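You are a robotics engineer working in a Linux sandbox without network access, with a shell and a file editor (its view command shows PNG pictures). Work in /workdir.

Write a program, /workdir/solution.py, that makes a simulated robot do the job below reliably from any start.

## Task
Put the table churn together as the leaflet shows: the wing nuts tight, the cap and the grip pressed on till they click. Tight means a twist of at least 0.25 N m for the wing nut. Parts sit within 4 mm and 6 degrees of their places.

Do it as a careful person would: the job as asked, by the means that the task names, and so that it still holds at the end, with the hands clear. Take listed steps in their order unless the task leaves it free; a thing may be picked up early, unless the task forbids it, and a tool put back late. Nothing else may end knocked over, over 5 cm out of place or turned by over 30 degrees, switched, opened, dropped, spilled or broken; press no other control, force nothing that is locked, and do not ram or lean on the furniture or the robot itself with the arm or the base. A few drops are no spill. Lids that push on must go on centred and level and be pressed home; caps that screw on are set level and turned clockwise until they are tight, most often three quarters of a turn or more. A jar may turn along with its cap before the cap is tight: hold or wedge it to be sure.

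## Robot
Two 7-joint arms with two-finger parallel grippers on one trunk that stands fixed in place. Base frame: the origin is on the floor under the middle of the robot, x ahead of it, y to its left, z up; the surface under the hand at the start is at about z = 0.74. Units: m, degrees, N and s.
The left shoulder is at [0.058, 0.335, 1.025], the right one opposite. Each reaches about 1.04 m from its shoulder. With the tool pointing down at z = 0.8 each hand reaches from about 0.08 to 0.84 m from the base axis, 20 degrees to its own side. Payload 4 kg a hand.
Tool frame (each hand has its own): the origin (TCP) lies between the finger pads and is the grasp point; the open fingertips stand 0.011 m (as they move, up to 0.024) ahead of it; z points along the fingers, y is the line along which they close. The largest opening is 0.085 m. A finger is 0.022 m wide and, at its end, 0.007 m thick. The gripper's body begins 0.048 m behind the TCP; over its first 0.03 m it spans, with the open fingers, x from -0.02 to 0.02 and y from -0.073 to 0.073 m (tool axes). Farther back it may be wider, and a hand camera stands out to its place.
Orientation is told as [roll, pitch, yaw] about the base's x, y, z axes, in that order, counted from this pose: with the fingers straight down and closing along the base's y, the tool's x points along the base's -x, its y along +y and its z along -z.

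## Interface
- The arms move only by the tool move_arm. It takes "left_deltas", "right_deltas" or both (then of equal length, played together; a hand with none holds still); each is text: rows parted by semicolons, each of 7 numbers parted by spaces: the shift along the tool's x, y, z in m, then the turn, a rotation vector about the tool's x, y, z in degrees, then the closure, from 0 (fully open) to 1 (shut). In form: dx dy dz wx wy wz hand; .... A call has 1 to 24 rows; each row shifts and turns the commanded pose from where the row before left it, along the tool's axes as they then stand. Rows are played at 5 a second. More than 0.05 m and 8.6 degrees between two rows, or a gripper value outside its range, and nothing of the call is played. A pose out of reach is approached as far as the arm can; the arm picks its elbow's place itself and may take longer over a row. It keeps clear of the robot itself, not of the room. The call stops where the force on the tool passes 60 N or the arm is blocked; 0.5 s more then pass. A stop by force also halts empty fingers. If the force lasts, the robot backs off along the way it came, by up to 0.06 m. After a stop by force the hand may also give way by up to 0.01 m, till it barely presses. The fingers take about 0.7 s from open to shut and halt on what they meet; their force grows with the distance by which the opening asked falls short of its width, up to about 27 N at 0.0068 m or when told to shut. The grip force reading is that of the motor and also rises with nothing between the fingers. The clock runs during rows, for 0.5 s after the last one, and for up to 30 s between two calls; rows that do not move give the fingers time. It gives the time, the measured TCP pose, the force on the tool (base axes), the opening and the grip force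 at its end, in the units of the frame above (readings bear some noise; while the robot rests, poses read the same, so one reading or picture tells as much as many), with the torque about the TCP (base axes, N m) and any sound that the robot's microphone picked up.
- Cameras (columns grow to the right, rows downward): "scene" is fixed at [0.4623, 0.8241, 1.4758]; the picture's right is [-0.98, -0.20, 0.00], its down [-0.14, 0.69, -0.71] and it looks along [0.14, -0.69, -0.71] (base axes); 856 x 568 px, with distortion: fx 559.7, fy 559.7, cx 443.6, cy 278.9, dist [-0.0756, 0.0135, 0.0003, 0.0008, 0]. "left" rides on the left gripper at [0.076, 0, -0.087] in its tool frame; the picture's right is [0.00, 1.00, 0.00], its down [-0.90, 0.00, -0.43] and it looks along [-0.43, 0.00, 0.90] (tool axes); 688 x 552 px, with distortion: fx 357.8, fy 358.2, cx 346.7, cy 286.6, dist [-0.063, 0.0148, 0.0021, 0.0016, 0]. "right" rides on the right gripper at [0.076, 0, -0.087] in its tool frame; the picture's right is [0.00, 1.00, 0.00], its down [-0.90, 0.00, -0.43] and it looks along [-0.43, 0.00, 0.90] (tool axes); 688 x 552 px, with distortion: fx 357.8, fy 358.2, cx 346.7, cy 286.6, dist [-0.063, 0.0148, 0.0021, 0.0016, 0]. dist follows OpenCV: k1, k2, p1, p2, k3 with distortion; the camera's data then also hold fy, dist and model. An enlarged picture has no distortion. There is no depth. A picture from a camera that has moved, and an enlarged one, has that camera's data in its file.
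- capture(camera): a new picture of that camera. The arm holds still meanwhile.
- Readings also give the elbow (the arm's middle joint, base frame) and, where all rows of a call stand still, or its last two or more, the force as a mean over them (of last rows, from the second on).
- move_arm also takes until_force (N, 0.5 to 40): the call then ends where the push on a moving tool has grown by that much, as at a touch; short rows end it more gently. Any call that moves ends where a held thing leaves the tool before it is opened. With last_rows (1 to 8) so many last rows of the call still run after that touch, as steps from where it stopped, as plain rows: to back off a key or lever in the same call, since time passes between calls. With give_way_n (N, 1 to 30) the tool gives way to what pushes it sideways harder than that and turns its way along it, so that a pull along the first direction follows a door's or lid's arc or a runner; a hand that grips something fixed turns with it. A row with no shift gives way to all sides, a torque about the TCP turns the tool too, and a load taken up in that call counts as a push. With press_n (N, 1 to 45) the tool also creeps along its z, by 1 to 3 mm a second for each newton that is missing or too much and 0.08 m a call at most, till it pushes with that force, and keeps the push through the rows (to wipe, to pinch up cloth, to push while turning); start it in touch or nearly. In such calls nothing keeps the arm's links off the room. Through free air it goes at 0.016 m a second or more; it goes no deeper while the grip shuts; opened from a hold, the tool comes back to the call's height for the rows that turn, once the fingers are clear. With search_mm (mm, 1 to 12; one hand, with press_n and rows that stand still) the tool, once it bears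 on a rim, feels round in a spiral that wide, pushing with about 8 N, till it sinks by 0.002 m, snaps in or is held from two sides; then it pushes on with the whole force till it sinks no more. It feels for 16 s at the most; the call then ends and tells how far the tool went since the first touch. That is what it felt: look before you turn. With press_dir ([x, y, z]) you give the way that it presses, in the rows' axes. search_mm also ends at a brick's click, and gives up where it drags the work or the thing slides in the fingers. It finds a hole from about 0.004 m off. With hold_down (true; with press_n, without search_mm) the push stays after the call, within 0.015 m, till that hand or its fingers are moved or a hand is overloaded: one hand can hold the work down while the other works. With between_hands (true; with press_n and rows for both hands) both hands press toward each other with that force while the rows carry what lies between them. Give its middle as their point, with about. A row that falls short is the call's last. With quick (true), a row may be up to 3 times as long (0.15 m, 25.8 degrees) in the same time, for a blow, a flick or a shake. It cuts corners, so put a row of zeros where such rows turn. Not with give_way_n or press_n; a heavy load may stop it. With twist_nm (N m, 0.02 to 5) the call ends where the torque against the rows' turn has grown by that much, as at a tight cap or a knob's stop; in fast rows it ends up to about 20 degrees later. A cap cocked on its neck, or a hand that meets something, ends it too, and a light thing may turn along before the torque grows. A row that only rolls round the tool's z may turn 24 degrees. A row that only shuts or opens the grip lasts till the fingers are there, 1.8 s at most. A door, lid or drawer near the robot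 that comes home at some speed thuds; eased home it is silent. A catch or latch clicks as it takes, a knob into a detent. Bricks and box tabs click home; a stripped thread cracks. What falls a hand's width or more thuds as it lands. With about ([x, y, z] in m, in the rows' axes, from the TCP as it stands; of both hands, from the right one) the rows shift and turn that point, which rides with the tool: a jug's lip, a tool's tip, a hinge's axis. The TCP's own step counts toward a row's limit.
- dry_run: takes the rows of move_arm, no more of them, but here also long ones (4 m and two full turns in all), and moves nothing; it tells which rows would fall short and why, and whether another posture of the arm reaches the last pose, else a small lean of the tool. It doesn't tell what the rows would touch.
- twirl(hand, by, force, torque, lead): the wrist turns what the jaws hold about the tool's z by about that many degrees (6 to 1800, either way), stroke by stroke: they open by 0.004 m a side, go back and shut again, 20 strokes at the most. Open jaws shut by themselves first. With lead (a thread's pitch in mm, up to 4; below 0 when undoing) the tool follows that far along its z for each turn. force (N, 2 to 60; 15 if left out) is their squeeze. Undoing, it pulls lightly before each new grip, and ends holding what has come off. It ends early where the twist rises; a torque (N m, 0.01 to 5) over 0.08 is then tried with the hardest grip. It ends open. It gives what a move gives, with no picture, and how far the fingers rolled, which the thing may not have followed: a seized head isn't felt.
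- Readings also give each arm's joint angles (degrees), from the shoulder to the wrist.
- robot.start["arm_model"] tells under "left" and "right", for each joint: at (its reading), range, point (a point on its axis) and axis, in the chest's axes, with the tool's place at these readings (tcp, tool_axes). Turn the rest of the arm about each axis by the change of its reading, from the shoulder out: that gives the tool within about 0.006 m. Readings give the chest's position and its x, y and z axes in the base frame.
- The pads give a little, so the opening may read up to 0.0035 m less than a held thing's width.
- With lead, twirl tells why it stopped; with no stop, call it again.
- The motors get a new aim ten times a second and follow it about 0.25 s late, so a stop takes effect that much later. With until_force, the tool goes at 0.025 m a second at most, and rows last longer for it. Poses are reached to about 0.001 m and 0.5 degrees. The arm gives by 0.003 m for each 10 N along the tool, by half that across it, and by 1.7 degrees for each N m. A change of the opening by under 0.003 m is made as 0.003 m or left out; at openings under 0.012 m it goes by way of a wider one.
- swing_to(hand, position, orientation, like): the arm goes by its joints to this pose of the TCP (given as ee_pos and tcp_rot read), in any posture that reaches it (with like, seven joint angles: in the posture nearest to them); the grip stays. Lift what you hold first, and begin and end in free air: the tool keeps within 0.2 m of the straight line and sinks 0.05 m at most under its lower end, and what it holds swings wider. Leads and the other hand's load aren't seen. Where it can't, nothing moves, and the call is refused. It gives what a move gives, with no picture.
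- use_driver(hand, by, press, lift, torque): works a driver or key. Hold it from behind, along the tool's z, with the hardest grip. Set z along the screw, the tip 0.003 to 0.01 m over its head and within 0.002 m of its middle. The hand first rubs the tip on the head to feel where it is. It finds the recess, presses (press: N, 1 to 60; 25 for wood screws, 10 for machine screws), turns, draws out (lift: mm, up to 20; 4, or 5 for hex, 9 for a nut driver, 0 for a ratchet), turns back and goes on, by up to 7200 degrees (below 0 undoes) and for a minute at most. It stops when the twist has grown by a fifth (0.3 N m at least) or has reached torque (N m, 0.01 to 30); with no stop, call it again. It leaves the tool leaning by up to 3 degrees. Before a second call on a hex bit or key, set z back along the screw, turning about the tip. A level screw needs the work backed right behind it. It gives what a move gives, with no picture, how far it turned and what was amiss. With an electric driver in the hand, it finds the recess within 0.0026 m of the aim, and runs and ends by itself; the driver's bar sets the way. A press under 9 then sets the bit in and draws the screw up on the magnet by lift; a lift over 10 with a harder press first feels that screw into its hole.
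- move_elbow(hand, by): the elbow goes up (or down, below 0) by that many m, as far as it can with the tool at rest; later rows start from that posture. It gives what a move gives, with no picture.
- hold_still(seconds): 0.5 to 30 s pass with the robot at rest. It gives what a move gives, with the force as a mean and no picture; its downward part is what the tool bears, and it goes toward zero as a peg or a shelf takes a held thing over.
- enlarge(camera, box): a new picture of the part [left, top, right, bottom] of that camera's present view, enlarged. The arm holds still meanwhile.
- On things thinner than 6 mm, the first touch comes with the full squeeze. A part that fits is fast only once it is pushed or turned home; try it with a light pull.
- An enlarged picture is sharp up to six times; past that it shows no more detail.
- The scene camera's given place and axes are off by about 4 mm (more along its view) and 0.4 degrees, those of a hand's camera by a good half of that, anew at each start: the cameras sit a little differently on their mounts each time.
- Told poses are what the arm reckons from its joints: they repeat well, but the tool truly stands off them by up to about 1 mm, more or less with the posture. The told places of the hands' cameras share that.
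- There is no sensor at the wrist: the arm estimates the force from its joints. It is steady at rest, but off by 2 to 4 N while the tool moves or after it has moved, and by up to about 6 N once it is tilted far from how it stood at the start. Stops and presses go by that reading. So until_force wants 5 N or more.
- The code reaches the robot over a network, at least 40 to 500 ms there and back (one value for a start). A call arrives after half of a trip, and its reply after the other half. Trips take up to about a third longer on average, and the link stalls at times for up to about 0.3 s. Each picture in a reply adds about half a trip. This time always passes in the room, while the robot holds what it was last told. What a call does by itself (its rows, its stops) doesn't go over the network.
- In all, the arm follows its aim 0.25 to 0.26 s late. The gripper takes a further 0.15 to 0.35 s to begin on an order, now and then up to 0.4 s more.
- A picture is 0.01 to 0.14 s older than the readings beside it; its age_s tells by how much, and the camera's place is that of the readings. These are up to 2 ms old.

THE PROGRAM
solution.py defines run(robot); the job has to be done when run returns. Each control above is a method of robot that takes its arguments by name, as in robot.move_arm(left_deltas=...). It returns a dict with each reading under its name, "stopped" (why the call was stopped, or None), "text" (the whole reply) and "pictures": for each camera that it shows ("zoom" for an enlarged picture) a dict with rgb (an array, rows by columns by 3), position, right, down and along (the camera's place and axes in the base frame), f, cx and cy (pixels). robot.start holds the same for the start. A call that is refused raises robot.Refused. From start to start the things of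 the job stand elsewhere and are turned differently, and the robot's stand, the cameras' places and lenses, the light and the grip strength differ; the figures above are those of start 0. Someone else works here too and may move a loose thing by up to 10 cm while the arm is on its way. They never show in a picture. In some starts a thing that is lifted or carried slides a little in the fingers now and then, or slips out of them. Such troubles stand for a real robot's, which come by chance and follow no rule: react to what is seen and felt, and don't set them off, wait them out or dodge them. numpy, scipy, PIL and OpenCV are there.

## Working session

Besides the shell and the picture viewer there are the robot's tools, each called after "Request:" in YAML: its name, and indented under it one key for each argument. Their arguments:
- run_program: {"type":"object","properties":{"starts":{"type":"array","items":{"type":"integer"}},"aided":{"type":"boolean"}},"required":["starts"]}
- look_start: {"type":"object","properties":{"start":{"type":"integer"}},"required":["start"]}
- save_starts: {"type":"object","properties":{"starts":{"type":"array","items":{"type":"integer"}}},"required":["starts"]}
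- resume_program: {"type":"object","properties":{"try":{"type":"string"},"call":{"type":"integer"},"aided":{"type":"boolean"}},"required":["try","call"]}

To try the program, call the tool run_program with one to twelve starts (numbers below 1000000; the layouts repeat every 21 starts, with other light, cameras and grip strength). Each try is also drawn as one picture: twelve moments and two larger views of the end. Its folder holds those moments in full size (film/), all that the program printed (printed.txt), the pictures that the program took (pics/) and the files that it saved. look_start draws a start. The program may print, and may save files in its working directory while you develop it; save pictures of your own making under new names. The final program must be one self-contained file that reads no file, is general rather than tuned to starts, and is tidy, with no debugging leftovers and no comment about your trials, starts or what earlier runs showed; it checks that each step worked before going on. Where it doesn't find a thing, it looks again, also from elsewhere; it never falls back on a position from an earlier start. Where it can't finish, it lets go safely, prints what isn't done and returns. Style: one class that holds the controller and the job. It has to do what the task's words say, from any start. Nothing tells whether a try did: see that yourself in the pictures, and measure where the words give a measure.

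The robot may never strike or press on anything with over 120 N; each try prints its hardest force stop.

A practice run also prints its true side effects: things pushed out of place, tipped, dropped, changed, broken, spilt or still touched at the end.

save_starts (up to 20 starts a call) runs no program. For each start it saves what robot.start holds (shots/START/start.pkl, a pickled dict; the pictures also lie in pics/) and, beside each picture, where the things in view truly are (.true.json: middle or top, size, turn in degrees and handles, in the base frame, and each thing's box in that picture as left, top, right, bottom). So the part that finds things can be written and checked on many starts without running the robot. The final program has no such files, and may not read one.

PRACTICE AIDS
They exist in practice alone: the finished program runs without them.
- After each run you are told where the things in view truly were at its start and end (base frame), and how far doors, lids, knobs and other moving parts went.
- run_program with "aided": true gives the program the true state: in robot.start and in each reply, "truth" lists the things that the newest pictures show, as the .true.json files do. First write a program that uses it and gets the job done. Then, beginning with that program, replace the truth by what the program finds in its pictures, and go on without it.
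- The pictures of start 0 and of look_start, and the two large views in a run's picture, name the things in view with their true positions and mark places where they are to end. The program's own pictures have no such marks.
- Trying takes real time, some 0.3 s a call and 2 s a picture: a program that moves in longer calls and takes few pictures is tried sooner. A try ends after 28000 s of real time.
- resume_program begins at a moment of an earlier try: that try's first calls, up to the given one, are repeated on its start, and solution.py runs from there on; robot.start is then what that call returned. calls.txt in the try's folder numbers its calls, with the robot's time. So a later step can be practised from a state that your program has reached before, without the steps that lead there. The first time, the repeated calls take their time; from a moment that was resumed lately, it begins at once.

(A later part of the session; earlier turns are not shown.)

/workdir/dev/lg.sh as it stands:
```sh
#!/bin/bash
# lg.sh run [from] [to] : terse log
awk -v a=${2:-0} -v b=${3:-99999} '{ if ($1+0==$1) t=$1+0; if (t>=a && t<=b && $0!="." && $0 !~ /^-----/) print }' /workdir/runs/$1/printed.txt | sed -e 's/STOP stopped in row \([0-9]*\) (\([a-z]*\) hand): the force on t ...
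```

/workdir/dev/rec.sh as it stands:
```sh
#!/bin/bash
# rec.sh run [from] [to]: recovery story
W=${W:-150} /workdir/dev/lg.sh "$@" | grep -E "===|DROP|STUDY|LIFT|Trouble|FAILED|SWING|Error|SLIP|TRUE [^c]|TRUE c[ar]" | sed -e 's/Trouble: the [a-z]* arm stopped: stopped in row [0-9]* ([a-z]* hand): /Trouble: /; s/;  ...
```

```bash
cd /workdir && W=220 dev/rec.sh 028_start19 2426 | grep -vE "TRUE|STUDY" | head -50; W=200 dev/lg.sh 028_start19 1235 1275 | grep -E "lower|shut|tray|fit#"; echo; W=220 dev/rec.sh 028_start10 | grep -vE "TRUE|STUDY" | head -90
```

```text
Trouble: the fingers missed the bridge
2476 FAILED bridge
2476 === loose_only first nut
2482 LIFT first nut [644 -329 744] y158 l0 hold 0 wind 22 pitch 0 slant -0 open 36 cost 0.01 land 0.00
2506 DROP first nut [664 -310 961 ] y-44 l50.0
2524 LIFT first nut [638 -273 753] y123 l90 hold 2 wind 153 pitch 15 slant -21 open 26 cost 2.82 land 2.00
2586 LIFT first nut [654 -325 753] y178 l90 hold 1 wind 0 pitch -31 slant 60 open 52 cost 1.14 land 0.20
2662 LIFT first nut [646 -290 744] y128 l0 hold 0 wind 56 pitch 0 slant -0 open 36 cost 0.04 land 0.00
2711 === loose_only second nut
2715 LIFT second nut [643 -401 744 ] y6 l0 hold 0 wind 167 pitch -0 slant -0 open 36 cost 0.11 land 0.00
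2740 DROP second nut [639 -419 960 ] y-176 l20.1
2760 LIFT second nut [626 -397 753] y-51 l90 hold 1 wind 49 pitch -1 slant 90 open 52 cost 1.54 land 0.71
2831 LIFT second nut [643 -396 744] y150 l0 hold 0 wind 24 pitch -0 slant 0 open 36 cost 0.02 land 0.00
2881 === loose_only crank
2884 LIFT crank [484 -394 744] y89 l0 hold 0 wind 82 pitch 0 slant 0 open 37 cost 0.45 land 0.00
2909 DROP crank [482 -383 960] y-112 l50.1
2927 LIFT crank [452 -423 759 ] y3 l89 hold 1 wind 176 pitch -20 slant 70 open 28 cost 0.49 land 0.23
2996 LIFT crank [649 -333 745 ] y135 l0 hold 0 wind 45 pitch -0 slant 0 open 46 cost 0.03 land 0.00
Trouble: the crank is no longer where it was
3034 LIFT crank [671 -316 745 ] y131 l0 hold 1 wind 10 pitch -0 slant -0 open 28 cost 0.01 land 0.00
3099 LIFT crank [495 -374 745 ] y85 l0 hold 0 wind 89 pitch -0 slant 0 open 46 cost 0.06 land 0.00
3148 === loose_only cap
3151 LIFT cap [581 -337 743] y-5 l0 hold 0 wind 5 pitch 0 slant -0 open 40 cost 0.00 land 0.00
3173 DROP cap [569 -333 961] y-18 l39.0
3190 LIFT cap [595 -358 755] y-139 l89 hold 1 wind 47 pitch -11 slant -102 open 32 cost 2.22 land 2.00
3247 LIFT cap [598 -329 755] y178 l89 hold 0 wind 2 pitch -20 slant 70 open 40 cost 0.63 land 0.45
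3314 LIFT cap [498 -393 744] y-13 l0 hold 0 wind 6 pitch -0 slant -0 open 40 cost 0.00 land 0.00
3360 === loose_only grip
3372 LIFT grip [435 -380 757] y78 l90 hold 0 wind 99 pitch -30 slant 60 open 34 cost 2.09 land 0.20
3435 LIFT grip [468 -389 744] y-10 l0 hold 0 wind 3 pitch -0 slant 0 open 43 cost 0.00 land 0.00
3469 DROP grip [460 -411 977] y-6 l34.6
3485 LIFT grip [447 -420 757 ] y0 l91 hold 1 wind 78 pitch -3 slant -90 open 62 cost 2.08 land 2.00
3553 LIFT grip [493 -391 755] y172 l89 hold 0 wind -0 pitch -20 slant 70 open 43 cost 0.37 land 0.23
3626 LIFT grip [468 -388 744] y-15 l0 hold 0 wind 8 pitch -0 slant -0 open 43 cost 0.01 land 0.00
3671 === park right
1235.5 search v124 tray 0.1s 0.56 [558.4 -327.3 740.2] y89.8 l0.0 | 0.50 [558.8 -327.1 740.5] y89.9 l0.0

 0 === straighten left
 0 === straighten right
 0 === bring_tub_near
 35 === calibrate_camera right
 56 === calibrate_camera left
 81 === fit can
 90 LIFT can [696 391 744] y-1 l0 hold 0 wind 5 pitch 0 slant 0 open 30 cost 0.01 land 0.00
 115 DROP can [680 415 1022] y9 l24.7
 135 LIFT can [639 482 749] y7 l12 hold 0 wind 82 pitch 13 slant 0 open 30 cost 0.06 land 0.00
 187 === fit dasher
 208 LIFT dasher [632 289 743] y26 l0 hold 0 wind 1 pitch 0 slant -0 open 40 cost 0.02 land 0.00
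 248 DROP dasher [631 297 1053] y1 l27.4
 270 LIFT dasher [772 340 775] y90 l92 hold 0 wind 263 pitch -2 slant 90 open 40 cost 1.97 land 0.70
 369 LIFT dasher [662 323 743] y64 l0 hold 0 wind 6 pitch 0 slant -0 open 40 cost 0.01 land 0.00
 426 === fit lid
 433 LIFT lid [553 378 743] y-0 l0 hold 0 wind 9 pitch 0 slant 0 open 55 cost 0.01 land 0.00
Trouble: the lid is no longer where it was
 449 LIFT lid [605 295 744] y0 l0 hold 0 wind 5 pitch 0 slant -0 open 55 cost 0.00 land 0.00
 469 DROP lid [593 286 971] y-1 l26.4
 485 LIFT lid [584 287 743] y0 l0 hold 0 wind 6 pitch -0 slant -0 open 55 cost 0.00 land 0.00
 526 === fit bridge
 534 LIFT bridge [635 -191 744] y0 l0 hold 0 wind 13 pitch -0 slant 0 open 62 cost 0.21 land 0.00
 561 DROP bridge [629 -209 958] y0 l21.0
 576 LIFT bridge [617 -210 744] y-179 l0 hold 0 wind 12 pitch 0 slant 0 open 62 cost 0.01 land 0.00
 626 === fit first nut
 631 LIFT first nut [721 -260 744] y160 l0 hold 0 wind 26 pitch 0 slant -0 open 36 cost 0.03 land 0.00
 653 DROP first nut [722 -284 961] y-25 l29.9
 671 LIFT first nut [740 -294 753] y-156 l90 hold 2 wind 73 pitch -38 slant 94 open 26 cost 3.22 land 2.00
 741 LIFT first nut [693 -212 758 ] y119 l127 hold 1 wind 159 pitch 68 slant -60 open 44 cost 2.79 land 0.55
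 811 LIFT first nut [600 -203 744] y57 l0 hold 0 wind 136 pitch -0 slant -0 open 36 cost 0.09 land 0.00
 851 === fit second nut
 855 LIFT second nut [721 -327 744 ] y10 l0 hold 0 wind 170 pitch -0 slant -0 open 36 cost 0.47 land 0.00
 880 DROP second nut [710 -348 961] y167 l49.8
 901 LIFT second nut [754 -208 745 ] y68 l0 hold 1 wind 213 pitch 40 slant 40 open 52 cost 1.22 land 0.13
 969 LIFT second nut [572 -235 744] y171 l0 hold 0 wind 20 pitch -0 slant -0 open 36 cost 0.01 land 0.00
1015 === fit crank
1020 LIFT crank [564 -313 743] y-119 l0 hold 0 wind 121 pitch -0 slant -0 open 46 cost 0.47 land 0.00
1043 DROP crank [559 -337 961] y-121 l19.1
1063 LIFT crank [623 -313 757] y-169 l88 hold 1 wind 156 pitch 39 slant -50 open 28 cost 0.63 land 0.22
1144 LIFT crank [598 -196 744] y-121 l0 hold 0 wind 316 pitch 0 slant 0 open 46 cost 0.24 land 0.00
1194 === fit cap
1198 LIFT cap [628 -272 743] y4 l0 hold 0 wind 2 pitch -0 slant -0 open 40 cost 0.00 land 0.00
1219 DROP cap [619 -261 979] y8 l23.2
Trouble: the cap is nowhere to be seen
Trouble: the cap is nowhere to be seen
Trouble: the cap is nowhere to be seen
Trouble: the cap is nowhere to be seen
Trouble: the cap is nowhere to be seen
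Trouble: the cap is nowhere to be seen
Trouble: the cap is nowhere to be seen
Trouble: the cap is nowhere to be seen
Trouble: the cap is nowhere to be seen
2167 FAILED cap
2167 === loose_only grip
2184 LIFT grip [524 -368 757] y106 l89 hold 0 wind 74 pitch -30 slant 60 open 34 cost 1.93 land 0.20
2247 LIFT grip [574 -318 744] y1 l0 hold 0 wind -0 pitch -0 slant -0 open 43 cost 0.01 land 0.00
2278 DROP grip [553 -293 995] y-0 l43.5
Trouble: the grip is nowhere to be seen
Trouble: the grip is nowhere to be seen
Trouble: the grip is nowhere to be seen
Trouble: the grip is nowhere to be seen
Trouble: the grip is nowhere to be seen
Trouble: the grip is nowhere to be seen
Trouble: the grip is nowhere to be seen
Trouble: the grip is nowhere to be seen
Trouble: the grip is nowhere to be seen
3694 FAILED grip
3694 === park right
```

```bash
cd /workdir && grep -B2 "fingers missed" runs/028_start19/printed.txt | grep shut | cut -c1-120; W=220 dev/rec.sh 028_start3 | grep -vE "TRUE|STUDY|===" | head -60
```

```text
1289.3   shut tcp [ 591.2 -218.8  775.8] y-2.8 l0.3 F [-2.6  0.8 -0.6] Mz 0.14 o 42.0 J [-13, 59, -47, 83, 47, 59, 131]
2015.7   shut tcp [ 589.5 -218.9  776.2] y177.6 l0.8 F [-2.   0.6  0.5] Mz -0.02 o 42.0 J [-4, 52, -28, 83, 28, 51, -35]
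2273.1   shut tcp [ 545.6 -218.   777. ] y-2.8 l0.5 F [-2.3  0.  -0.2] Mz -0.01 o 38.4 J [-20, 65, -65, 93, 63, 66, 116]
2343.8   shut tcp [ 584.8 -220.3  774.6] y-2.2 l19.4 F [-1.2  0.7  0.2] Mz -0.09 o 42.0 J [-18, 57, -55, 106, 86, 48, 93
2407.7   shut tcp [ 596.2 -221.6  774.8] y-2.3 l20.5 F [-1.   0.6 -1. ] Mz 0.07 o 42.0 J [-10, 76, -61, 53, 48, 92, 142]
2473.0   shut tcp [ 544.9 -219.7  776.6] y178.1 l0.4 F [-2.2  1.2  0.2] Mz -0.14 o 38.4 J [-1, 47, -22, 94, 23, 43, -33]
 103 LIFT can [605 390 744] y2 l0 hold 0 wind 1 pitch -0 slant -0 open 30 cost 0.00 land 0.00
 124 DROP can [612 371 1023 ] y13 l33.0
 146 LIFT can [557 307 789] y-115 l89 hold 0 wind 258 pitch 50 slant -40 open 17 cost 3.00 land 0.13
Trouble: the fingers met something over the can
 198 LIFT can [558 307 788] y-115 l89 hold 0 wind 258 pitch 60 slant -30 open 17 cost 3.41 land 0.10
 275 LIFT can [584 298 744] y2 l0 hold 0 wind 2 pitch 0 slant -0 open 30 cost 0.00 land 0.00
 401 LIFT dasher [518 183 773] y-167 l91 hold 0 wind 42 pitch -11 slant 80 open 40 cost 0.43 land 0.27
 452 SLIP dasher since shut 2 tcp [400 154 962] y14 l11 F [-0 -2 0] Mz 0.02 o 0 J [13, 11, -24, 112, 18, 50, 117] grip 18.1
Trouble: the held thing left the tool
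 477 LIFT dasher [426 139 770] y150 l90 hold 0 wind -2 pitch 0 slant 90 open 40 cost 1.29 land 0.70
 585 LIFT dasher [578 302 744] y61 l0 hold 0 wind 5 pitch -0 slant 0 open 40 cost 0.01 land 0.00
 623 DROP dasher [577 313 1053] y-5 l28.1
 743 LIFT dasher [438 428 777] y139 l89 hold 0 wind 289 pitch -10 slant 80 open 40 cost 0.51 land 0.27
 845 LIFT dasher [580 297 744] y76 l0 hold 0 wind 5 pitch -0 slant -0 open 40 cost 0.01 land 0.00
 909 LIFT lid [462 356 744] y0 l0 hold 0 wind 12 pitch 0 slant 0 open 55 cost 0.01 land 0.00
 933 DROP lid [476 336 970] y22 l33.0
 950 LIFT lid [485 304 744] y0 l0 hold 0 wind 5 pitch 0 slant -0 open 55 cost 0.00 land 0.00
1006 LIFT bridge [560 -193 744] y-2 l0 hold 0 wind 18 pitch 0 slant -0 open 62 cost 0.23 land 0.00
1032 DROP bridge [570 -196 958 ] y1 l28.3
1049 LIFT bridge [545 -197 744] y-8 l0 hold 0 wind 24 pitch 0 slant 0 open 62 cost 0.04 land 0.00
1105 LIFT first nut [643 -266 743] y157 l0 hold 0 wind 29 pitch 0 slant 0 open 36 cost 0.02 land 0.00
1128 DROP first nut [657 -242 958] y-31 l39.3
1147 LIFT first nut [663 -257 757] y94 l127 hold 1 wind 3 pitch -38 slant 90 open 52 cost 1.94 land 0.71
Trouble: the fingers missed the first nut
1182 SLIP ? since shut 0 tcp [623 -260 790] y5 l37 F [1 0 1] Mz 0.18 o 0 J [36, 48, 40, 120, 46, -31, 117] grip 20.1
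Trouble: the held thing left the tool
1199 SWING
1214 LIFT first nut [677 -263 757] y144 l127 hold 1 wind 131 pitch 58 slant -70 open 44 cost 4.08 land 1.34
1286 LIFT first nut [527 -204 744] y58 l0 hold 0 wind 137 pitch -0 slant 0 open 36 cost 0.09 land 0.00
1338 LIFT second nut [638 -350 743] y4 l0 hold 0 wind 174 pitch -0 slant 0 open 36 cost 0.12 land 0.00
1367 DROP second nut [621 -335 961] y-163 l36.1
1390 LIFT second nut [496 -373 753] y166 l1 hold 0 wind 9 pitch 1 slant -0 open 36 cost 0.40 land 0.00
1458 LIFT crank [487 -309 743] y174 l0 hold 0 wind 9 pitch 0 slant 0 open 46 cost 0.09 land 0.00
1482 DROP crank [478 -292 959] y-6 l34.8
1500 LIFT crank [434 -434 740] y148 l0 hold 0 wind 17 pitch 0 slant -0 open 46 cost 0.09 land 0.00
1552 LIFT cap [575 -273 743] y-0 l0 hold 0 wind 7 pitch 0 slant 0 open 40 cost 0.00 land 0.00
1574 DROP cap [577 -281 980] y0 l35.3
1592 LIFT cap [659 -247 754] y-126 l88 hold 0 wind 133 pitch 49 slant -40 open 40 cost 0.71 land 0.20
1657 LIFT cap [646 -314 744] y0 l0 hold 0 wind 1 pitch 0 slant -0 open 40 cost 0.00 land 0.00
1752 LIFT grip [563 -345 744 ] y-14 l0 hold 0 wind 13 pitch 0 slant 0 open 43 cost 0.01 land 0.00
1786 DROP grip [541 -344 996 ] y-7 l34.1
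1805 LIFT grip [551 -313 757 ] y88 l90 hold 0 wind 98 pitch -20 slant 70 open 43 cost 0.39 land 0.23
1873 LIFT grip [502 -331 744] y-11 l0 hold 0 wind 12 pitch 0 slant -0 open 43 cost 0.01 land 0.00
```

```bash
cd /workdir && wc -l src/*.py && cat dev/build.py
```

```text
  156 src/a_geometry.py
  239 src/b_parts.py
  296 src/c_vision.py
  923 src/d_job.py
 1614 total
import sys,glob
s=''.join(open(f).read() for f in sorted(glob.glob('/workdir/src/*.py')))
open('/workdir/dev/sol.py','w').write(s)
for a in sys.argv[1:]: s+=open('/workdir/dev/%s.py'%('hooks' if a=='dev' else a)).read()
open('/workdir/solution.py','w').write(s); compile(s,'solution.py','exec')
```

```bash
cd /workdir && cat src/a_geometry.py src/b_parts.py
```

```text
"""Puts the table churn together in the order of its leaflet.

Each part is found by fitting a model of its edges to the hand cameras' pictures. It is measured
again in the fingers, lowered onto its measured place till it is felt, and checked by sight.
"""
from functools import lru_cache
from itertools import product
from operator import itemgetter
from types import SimpleNamespace as Record

import cv2
import numpy as np
from scipy.spatial import ConvexHull, cKDTree
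from scipy.spatial.transform import Rotation


# ---------------------------------------------------------------- poses

def frame(place=(0, 0, 0), yaw=0.0, pitch=0.0, roll=0.0):
    """A 4 x 4 pose from a place and angles in degrees."""
    pose = np.eye(4)
    pose[:3, :3] = Rotation.from_euler("xyz", [roll, pitch, yaw], degrees=True).as_matrix()
    pose[:3, 3] = place
    return pose


def nudge(step):
    """The pose that shifts by step[:3] (m) and turns by the rotation vector step[3:] (rad)."""
    pose = np.eye(4)
    pose[:3, :3] = Rotation.from_rotvec(step[3:]).as_matrix()
    pose[:3, 3] = step[:3]
    return pose


def carry(pose, points):
    return np.asarray(points) @ pose[:3, :3].T + pose[:3, 3]


def heading(pose):
    """The yaw of a part or a tool, taken from its y axis."""
    return np.degrees(np.arctan2(-pose[0, 1], pose[1, 1]))


def lean(pose):
    """Degrees by which a part's axis is off the vertical."""
    return np.degrees(np.arccos(np.clip(pose[2, 2], -1, 1)))


def raised(pose, height):
    return frame((0, 0, height)) @ pose


def apart(pose, other):
    return np.linalg.norm(pose[:2, 3] - other[:2, 3])


def alike(pose, other, distance, degrees):
    change = inv(pose) @ other
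    return np.linalg.norm(change[:3, 3]) < distance and np.trace(change[:3, :3]) > 1 + 2 * np.cos(np.radians(degrees))


def wrap(angle, period=360):
    return (angle + period / 2) % period - period / 2


def grid(step, *halves):
    axes = [np.arange(-round(half / step), round(half / step) + 1) * step for half in halves]
    return np.stack(np.meshgrid(*axes, indexing="ij"), axis=-1).reshape(-1, len(halves))


inv, first = np.linalg.inv, itemgetter(0)
DOWN = np.diag([-1.0, 1.0, -1.0, 1.0])


# ---------------------------------------------------------------- shapes

COLOURS = ("red", "blue", "yellow", "brass", "brown", "black", "steel", "wood", "tray")


def circle(radius, z, x=0.0, sides=32, start=0.0):
    angles = np.radians(start) + np.arange(sides) * 2 * np.pi / sides
    return np.c_[x + radius * np.cos(angles), radius * np.sin(angles), np.full(sides, z)]


def edge_rows(a, b, face1, face2):
    """Points along an edge, each with its stretch of the edge and the normals of both faces."""
    count = int(np.ceil(np.linalg.norm(b - a) / 0.003))
    return [np.r_[a + (b - a) * (k + 0.5) / count, (b - a) / count, face1, face2] for k in range(count)]


def solid(colour, corners, bore=0.0):
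    """A convex piece (corners in mm). One can look into it within bore mm of its axis."""
    corners = np.asarray(corners, float) / 1000
    hull = ConvexHull(corners)
    normals, rows = hull.equations[:, :3], []
    for face, (ends, neighbours) in enumerate(zip(hull.simplices, hull.neighbors)):
        for k, other in enumerate(neighbours):
            if other > face and normals[face] @ normals[other] < 0.99999:
                rows += edge_rows(*corners[np.delete(ends, k)], normals[face], normals[other])
    planes = np.unique(hull.equations.round(7), axis=0)
    return Record(colour=colour, rows=np.array(rows), corners=corners, planes=planes, bore=bore / 1000)


def lathe(colour, *profile, x=0.0, bore=0.0):
    """A turned piece from (radius, height) pairs in mm."""
    return solid(colour, np.vstack([circle(radius, z, x) for radius, z in profile]), bore)


def block(colour, xs, ys, zs):
    return solid(colour, [(x, y, z) for x in xs for y in ys for z in zs])


def hole(colour, outline, up=1):
    """The rim of a hole (outline in mm) in a face that looks up or, with up = -1, down."""
    outline, rows = outline / 1000, []
    for a, b in zip(outline, np.roll(outline, -1, axis=0)):
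        inward = outline.mean(axis=0) - (a + b) / 2
        rows += edge_rows(a, b, [0, 0, up], inward / np.linalg.norm(inward))
    return Record(colour=colour, rows=np.array(rows), planes=None, bore=0.0)


def shape(*pieces):
    rows = np.vstack([piece.rows for piece in pieces])
    return Record(rows=rows, points=rows[:, :3], middle=rows[:, :3].mean(axis=0), size=np.linalg.norm(np.ptp(rows[:, :3], axis=0)),
                  colours=np.concatenate([[COLOURS.index(piece.colour)] * len(piece.rows) for piece in pieces]),
                  solids=[piece for piece in pieces if piece.planes is not None])


def hidden(points, eye, bodies):
    """Which points the (shape, pose) bodies hide from the eye."""
    covered = np.zeros(len(points), bool)
    for model, pose in bodies:
        back = inv(pose)
        start = carry(back, eye)
        rays = (carry(back, points) - start).T
        for piece in model.solids:
            gap = piece.planes[:, :3] @ start + piece.planes[:, 3] + 0.00015
            rate = piece.planes[:, :3] @ rays + 1e-15
            reach = -gap[:, None] / rate
            enter = reach.max(axis=0, where=rate < 0, initial=0)
            leave = reach.min(axis=0, where=rate > 0, initial=1)
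            looks_in = (np.hypot(*(start[:2, None] + rays[:2] * enter)) < piece.bore) & (leave >= 1)
            covered |= (enter < leave) & ~looks_in
    return covered


def lowest(model, pose):
    return carry(pose, model.points)[:, 2].min()


def plate(colour, corners, zs):
    return solid(colour, [(x, y, z) for x, y, *_ in corners for z in zs])


def square(half, z):
    return circle(half * 2 ** 0.5, z, sides=4, start=45)


def fingertip(opening):
    """How far the fingertips stand ahead of the TCP."""
    return 0.024 - 0.013 * ((opening - 0.01) / 0.075) ** 2


@lru_cache(maxsize=None)
def gripper(millimetres):
    """The fingers, their links and the palm in the tool frame, a little oversize."""
    tip, half = fingertip(millimetres / 1000) * 1000, millimetres / 2
    pieces = [block("black", (-33, 33), (-30, 30), (-85, -63))]
    for side in (1, -1):
        pad = [(x, half + y, tip - z) for x in (-11.8, 11.8) for y, z in ((-0.8, -0.5), (8, -0.5), (14, 16), (14, 40), (-0.8, 40))]
        link = [(x, half + y, tip - z) for x in (-15, 15) for y, z in ((4, 34), (14, 33), (33, 54))]
        link += [(x, y, z) for x in (-21, 21) for y, z in ((half + 1, tip - 46), (4, -72), (half + 34, -80))]
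        pieces += [solid("black", np.array(corners) * [1, side, 1]) for corners in (pad, link)]
    return shape(*pieces)


WRIST_AND_CAMERA = shape(lathe("black", (55, -365), (45, -75)), block("black", (40, 102), (-28, 28), (-125, -62)))


def clearance(points, tool, *openings):
    """How near (m) the hand comes to the points with its fingers at any of these openings; below 0 they are in it."""
    points = carry(inv(tool), points)
    points = points[np.hypot(*points[:, :2].T) < 0.12]
    near = points[(np.abs(points[:, 0]) < 0.045) & (points[:, 2] > -0.095)]
    tests = [(piece, points[points[:, 2] < -0.05]) for piece in WRIST_AND_CAMERA.solids]
    tests += [(piece, near) for opening in openings for piece in gripper(round(opening * 1000)).solids]
    return min((some @ piece.planes[:, :3].T + piece.planes[:, 3]).max(axis=1).min(initial=1.0) for piece, some in tests)


# ---------------------------------------------------------------- the churn

def vanes(xs, zs):
    return [block("steel", xs, (-1.9, 1.9), zs), block("steel", (-1.9, 1.9), xs, zs)]


def stud(x, foot):
    return lathe("steel", (4, foot), (4, 167.6), (3, 170), x=x)


def bridge(foot):
    corners = [(a * x, b * y) for x, y in ((106, 9), (100, 14), (7, 19.8)) for a in (1, -1) for b in (1, -1)]
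    holes = [hole("red", circle(radius, foot + 14, x)) for radius, x in ((6.9, 0), (4.75, 93), (4.75, -93))]
    return plate("red", corners, (foot, foot + 14)), *holes


def tray_outline(inset, z):
    corner = circle(9 - inset, z, sides=12, start=15)
    return corner + np.sign(corner) * [111, 131, 0]


TUB = (lathe("yellow", (72, 0), (81, 115), bore=72), hole("yellow", circle(71.9, 115)),
       lathe("steel", (53, 29.3), (53, 29.6), bore=46.5), hole("steel", circle(46.5, 29.6)),
       *[block("red", (side * 79.2, side * 102.4), (-10.4, 10.4), (74, 142.5)) for side in (1, -1)],
       stud(93, 142.5), stud(-93, 142.5))
SHAFT_END = (solid("steel", np.vstack([square(4.3, 134), square(4.3, 148.5), square(3, 151)])),
             lathe("steel", (3, 151), (3, 161.5), (1.5, 164)))
SHAPES = {
    "tub": shape(*TUB),
    "bridged tub": shape(*TUB, *bridge(142)),
    "can": shape(lathe("steel", (43, 0), (44.9, 2), (44.9, 104.4), bore=42.2), hole("steel", circle(42.2, 104.4))),
    "dasher": shape(lathe("steel", (6, 0), (6, 134)), *SHAFT_END, *vanes((-30.8, 30.8), (0, 12.7)),
                    *vanes((-30.8, 30.8), (36.6, 43.8)), *vanes((-30.8, 30.8), (68.6, 79.8)),
                    *vanes((30.8, 39.8), (0, 79.8)), *vanes((-39.8, -30.8), (0, 79.8))),
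    "lid": shape(lathe("blue", (40, 0), (41, 8)), lathe("blue", (46.9, 8), (46.9, 11)),
                 lathe("blue", (14.9, 11), (14.9, 27)), hole("blue", circle(6.9, 27))),
    "bridge": shape(*bridge(0)),
    "nut": shape(lathe("brass", (9, 0), (9, 10.5)), hole("brass", circle(4.4, 10.5)), hole("brass", circle(4.4, 0), -1),
                 *[solid("brass", [(side * x, y, z) for y in (2, -2) for x, z in
                                   ((7, 2.2), (16.5, 6), (18.9, 19.3), (12.9, 19.3), (7, 10.5))]) for side in (1, -1)]),
    "crank": shape(plate("black", np.vstack([circle(14, 0, sides=12), circle(11, 0, 55, sides=12)]), (0, 15)),
                   hole("black", square(4.65, 15)), hole("black", square(4.65, 0), -1),
                   lathe("steel", (4, 15), (4, 42.8), (2.5, 45), x=55)),
    "cap": shape(lathe("blue", (11, 0), (11, 12.3), (10.2, 14.7), (5.6, 16.8)), hole("blue", circle(4.5, 0), -1)),
    "grip": shape(lathe("brown", (12.5, 0), (12.5, 33.3), (11.8, 39.5), (9.8, 43), (7.5, 45.8)), hole("brown", circle(5.6, 0), -1)),
    "tray": shape(solid("tray", np.vstack([tray_outline(2, 0), tray_outline(0, 12)]))),
    "tray rim": shape(hole("tray", tray_outline(0, 14)), hole("tray", tray_outline(4, 14))),
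    "stud": shape(stud(0, 156)),
    "shaft end": shape(*SHAFT_END),
}


def hold(width, bite, opening, pinches):
    """A way to take a part: its width there, how far the fingertips reach past the pinch, and how wide they come down.

    pinches are frames in the part whose y axis is the line along which the fingers close."""
    return Record(width=width, bite=bite, opening=opening, pinches=pinches)


def across(z, turns=range(0, 360, 15), x=0.0, offsets=(0,)):
    return [frame((x, 0, z), turn) @ frame((0, offset, 0)) for turn in turns for offset in offsets]


def endways(z, *xs):
    return [frame((x, 0, z), roll=roll) for x in xs for roll in (90, -90)]


def part(model, hand, period, step, seat=0.0, entry=0.02, proud=0.003, rights=0, falls=(), holds=()):
    """period: the turn after which it looks the same (0 if round); step: the grid it is sought on.
    seat: its foot above the table when fitted; entry: from how far above that it is lowered gently;
    proud: how far above its seat it may come to rest when it is set on.
    rights: the lean from which it falls back upright; falls: the ways it may lie other than upright.
    holds: the ways to take it; it is fitted with the first."""
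    return Record(model=SHAPES[model], hand=hand, period=period, step=step, seat=seat, entry=entry, proud=proud,
                  rights=rights, falls=falls, holds=holds)


CAN_WALL, TUB_WALL = 0.0434, 0.0765
CRANK_THROW = 0.055
ON_SIDE, ON_EDGE, ON_HEAD = frame(pitch=90), frame(roll=90), frame(pitch=180)
NUT = part("nut", "right", 180, 0.002, 0.156, 0.02, 0.0095, 35,
           [ON_EDGE @ frame(yaw=15), ON_EDGE @ frame(yaw=-15), frame(roll=128)],
           [hold(0.018, 0.003, 0.036, across(0.006, (0, 180))), hold(0.037, 0.0105, 0.052, across(0.017, (90, 270))),
            hold(0.0175, 0.004, 0.034, endways(0.009, 0))])
PARTS = {
    "tub": part("tub", "left", 180, 0.006),
    "left tray": part("tray", "left", 180, 0.01),
    "right tray": part("tray", "right", 180, 0.01),
    "can": part("can", "left", 0, 0.004, 0.014, 0.028, 0.003, 25, [ON_SIDE, ON_HEAD],
                [hold(0.0045, 0.014, 0.03, across(0.091, offsets=(CAN_WALL, -CAN_WALL)))]),
    "dasher": part("dasher", "left", 90, 0.004, 0.018, 0.108, 0.003, 14, [ON_SIDE @ frame(yaw=45)],
                   [hold(0.012, 0.012, 0.04, across(0.12))]),
    "lid": part("lid", "left", 0, 0.005, 0.111, 0.077, 0.003, 65, [ON_HEAD],
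                [hold(0.0298, 0.006, 0.055, across(0.02)), hold(0.081, 0.004, 0.085, across(0.003))]),
    "bridge": part("bridge", "right", 180, 0.005, 0.142, 0.046, 0.003, 60, [ON_EDGE],
                   [hold(0.0396, 0.004, 0.062, across(0.007, (0, 180))), hold(0.014, 0.002, 0.034, endways(0.007, 0.022, -0.022)),
                    hold(0.036, 0.004, 0.056, across(0.007, (0, 180), 0.045) + across(0.007, (0, 180), -0.045))]),
    "first nut": NUT,
    "second nut": NUT,
    "crank": part("crank", "right", 360, 0.003, 0.156, 0.032, 0.003, 42, [ON_EDGE, frame(roll=-90), frame(pitch=-157)],
                  [hold(0.028, 0.004, 0.046, across(0.007, (0, 180))), hold(0.008, 0.006, 0.028, across(0.032, x=CRANK_THROW)),
                   hold(0.026, 0.004, 0.044, across(0.007, (0, 180), 0.028)), hold(0.015, 0.002, 0.034, endways(0.0075, 0.025))]),
    "cap": part("cap", "right", 0, 0.003, 0.171, 0.018, 0.006, 35, [ON_SIDE, ON_HEAD],
                [hold(0.022, 0.005, 0.04, across(0.009)), hold(0.016, 0.003, 0.032, endways(0.008, 0))]),
    "grip": part("grip", "right", 0, 0.003, 0.171, 0.036, 0.006, 12, [ON_SIDE],
                 [hold(0.025, 0.008, 0.043, across(0.028)), hold(0.046, 0.003, 0.062, endways(0.023, 0))]),
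}
ASTRIDE_CAN = hold(0.084, -0.013, 0.085, across(0.052))
LEAFLET = ("can", "dasher", "lid", "bridge", "first nut", "second nut", "crank", "cap", "grip")
STUD_AT = {"first nut": 0.093, "second nut": -0.093}
PUSH_FITS = ("cap", "grip")
CRANK_PLAY = 6        # degrees that the crank turns before the dasher follows
THREAD_PITCH = 0.0012
TIGHT = 0.25          # N m
TABLE, TRAY_FLOOR = 0.74, 0.744
UPPER_ARM, FOREARM = 0.421, 0.3145
ARM = 0.722           # from the shoulder to the wrist, at ease
HAND = 0.3095         # from the wrist to the TCP
GIVE = 0.0007         # m that the arm gives for each newton of push
SHOULDERS = {"left": np.array([0.058, 0.335, 1.025]), "right": np.array([0.058, -0.335, 1.025])}
POSTURE = [-25, 25, -15, 85, 10, 75, 140]
SIDES = {"left": 1, "right": -1}
OTHER = {"left": "right", "right": "left"}


@lru_cache(maxsize=None)
def rests(name, propped=0):
    """For each way that a part may lie, its poses at all turns, with its middle above the origin.

    propped tells by how many degrees something under it may tilt it."""
    spec, groups = PARTS[name], []
    turn_step = min(15, np.degrees(5 * spec.step / spec.model.size))
    for way in (frame(), *spec.falls):
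        period = spec.period if abs(way[2, 2]) > 0.99 else 360
        ways = [frame(pitch=pitch, roll=roll) @ way for pitch, roll in grid(turn_step, propped, propped)]
        ways = [frame((*-carry(way, spec.model.middle)[:2], -lowest(spec.model, way))) @ way for way in ways]
        groups.append([frame(yaw=turn) @ way for turn in np.arange(0, max(period, 1), turn_step) for way in ways])
    return groups


# ---------------------------------------------------------------- grasps

PITCHES = range(-45, 81, 5)    # at which the hand works near the table; below 0 its camera hangs low
TILTS = [(pitch, roll, frame(pitch=pitch, roll=roll) @ DOWN) for pitch in PITCHES for roll in (0, -40, 40)]
ROOMY = [(0, 0, 1)]            # grasps set aside and up (m), with that share of the usual play in the opening
NARROW = [(0, 0, 0.5)]
SQUEEZED = [(aside, up, 0.5) for aside in (0, -0.005, 0.005) for up in (0, 0.004, 0.008)]
HOPELESS = 6                   # the cost at which a grasp is not worth a try


def crowding(room, wanted):
    """The cost of having less room (m) than is wanted, which grows fast once there is none."""
    return 0.6 * max(0.0, 1 - room / wanted) + 600 * max(0.0, -room)


def least_cost(options):
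    return min((option.cost for option in options), default=HOPELESS)


def hold_height(name):
    """The TCP's height over the foot of an upright part that is held for fitting."""
    usual = PARTS[name].holds[0]
    return usual.pinches[0][2, 3] - usual.bite + fingertip(usual.width)


def level_pinches(pose, hold):
    """The pinches on a part that are nearest to level: (place, yaw, pitch, skew, its pose once the fingers level it)."""
    pinches = [pose @ pinch for pinch in hold.pinches]
    limit = min(0.45, min(abs(pinch[2, 1]) for pinch in pinches) + 0.1)
    for pinch in pinches:
        if abs(pinch[2, 1]) < limit:
            yaw, skew, pitch = Rotation.from_matrix(pinch[:3, :3]).as_euler("ZXY", degrees=True)
            yield pinch[:3, 3], yaw, pitch, skew, frame(pinch[:3, 3], yaw, pitch) @ inv(pinch) @ pose


def grasps(name, pose, holds, slants, variants):
    """The ways to close the fingers on a part at this pose, slanted to its pinches by each of these angles."""
    model = PARTS[name].model
    floor, points = lowest(model, pose) - 0.0015, carry(pose, model.points)
    for hold in holds:
        fingers, tip = gripper(round(hold.width * 1000)), fingertip(hold.width)
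        for (place, yaw, pitch, skew, levelled), slant, (aside, up, play) in product(level_pinches(pose, hold), slants, variants):
            if not PITCHES[0] <= wrap(pitch + slant) <= PITCHES[-1]:
                continue
            tool = frame(place, yaw, pitch + slant) @ DOWN @ frame((aside, 0, hold.bite - tip))
            tool = raised(tool, up + max(0.0, floor - lowest(fingers, tool)))
            off, _, ahead = carry(inv(tool), place)
            shallow, opening = hold.bite - tip + ahead, hold.width + play * (hold.opening - hold.width)
            if abs(off) < 0.0095 and shallow < max(0.0041, hold.bite - 0.001) and clearance(points, tool, opening) > -0.0028:
                cost = 80 * shallow + 30 * abs(off) + abs(skew) / 40 + (1 - play) / 2
                yield Record(name=name, hold=hold, opening=opening, tool=tool, in_hand=inv(tool) @ levelled, cost=cost)


def landing(grasp):
    """(cost, tool pose) for setting a held part down with its middle over the origin.

    It is to stand or fall upright if the hand can tilt that far, else to lie on its side."""
    spec, ups = PARTS[grasp.name], np.array([tool[2, :3] for _, _, tool in TILTS])
    foot, fingers, wrist = ((points @ ups.T).min(axis=0) for points in (
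        carry(grasp.in_hand, spec.model.points), gripper(round(grasp.opening * 1000)).points, WRIST_AND_CAMERA.points))
    low, tilt = np.minimum(foot, fingers), np.degrees(np.arccos(np.clip(ups @ grasp.in_hand[:3, 2], -1, 1)))
    costs = (np.where(tilt < spec.rights, 0.6 * tilt / spec.rights, 2 + np.abs(tilt - 90) / 45) + 60 * (foot - low)
             + 150 * np.maximum(0, low + 0.016 - wrist) + [abs(pitch) / 300 + abs(roll) / 60 for pitch, roll, _ in TILTS])
    best = costs.argmin()
    tool = TILTS[best][2]
    return costs[best], frame((*-carry(tool @ grasp.in_hand, spec.model.middle)[:2], -low[best])) @ tool
```

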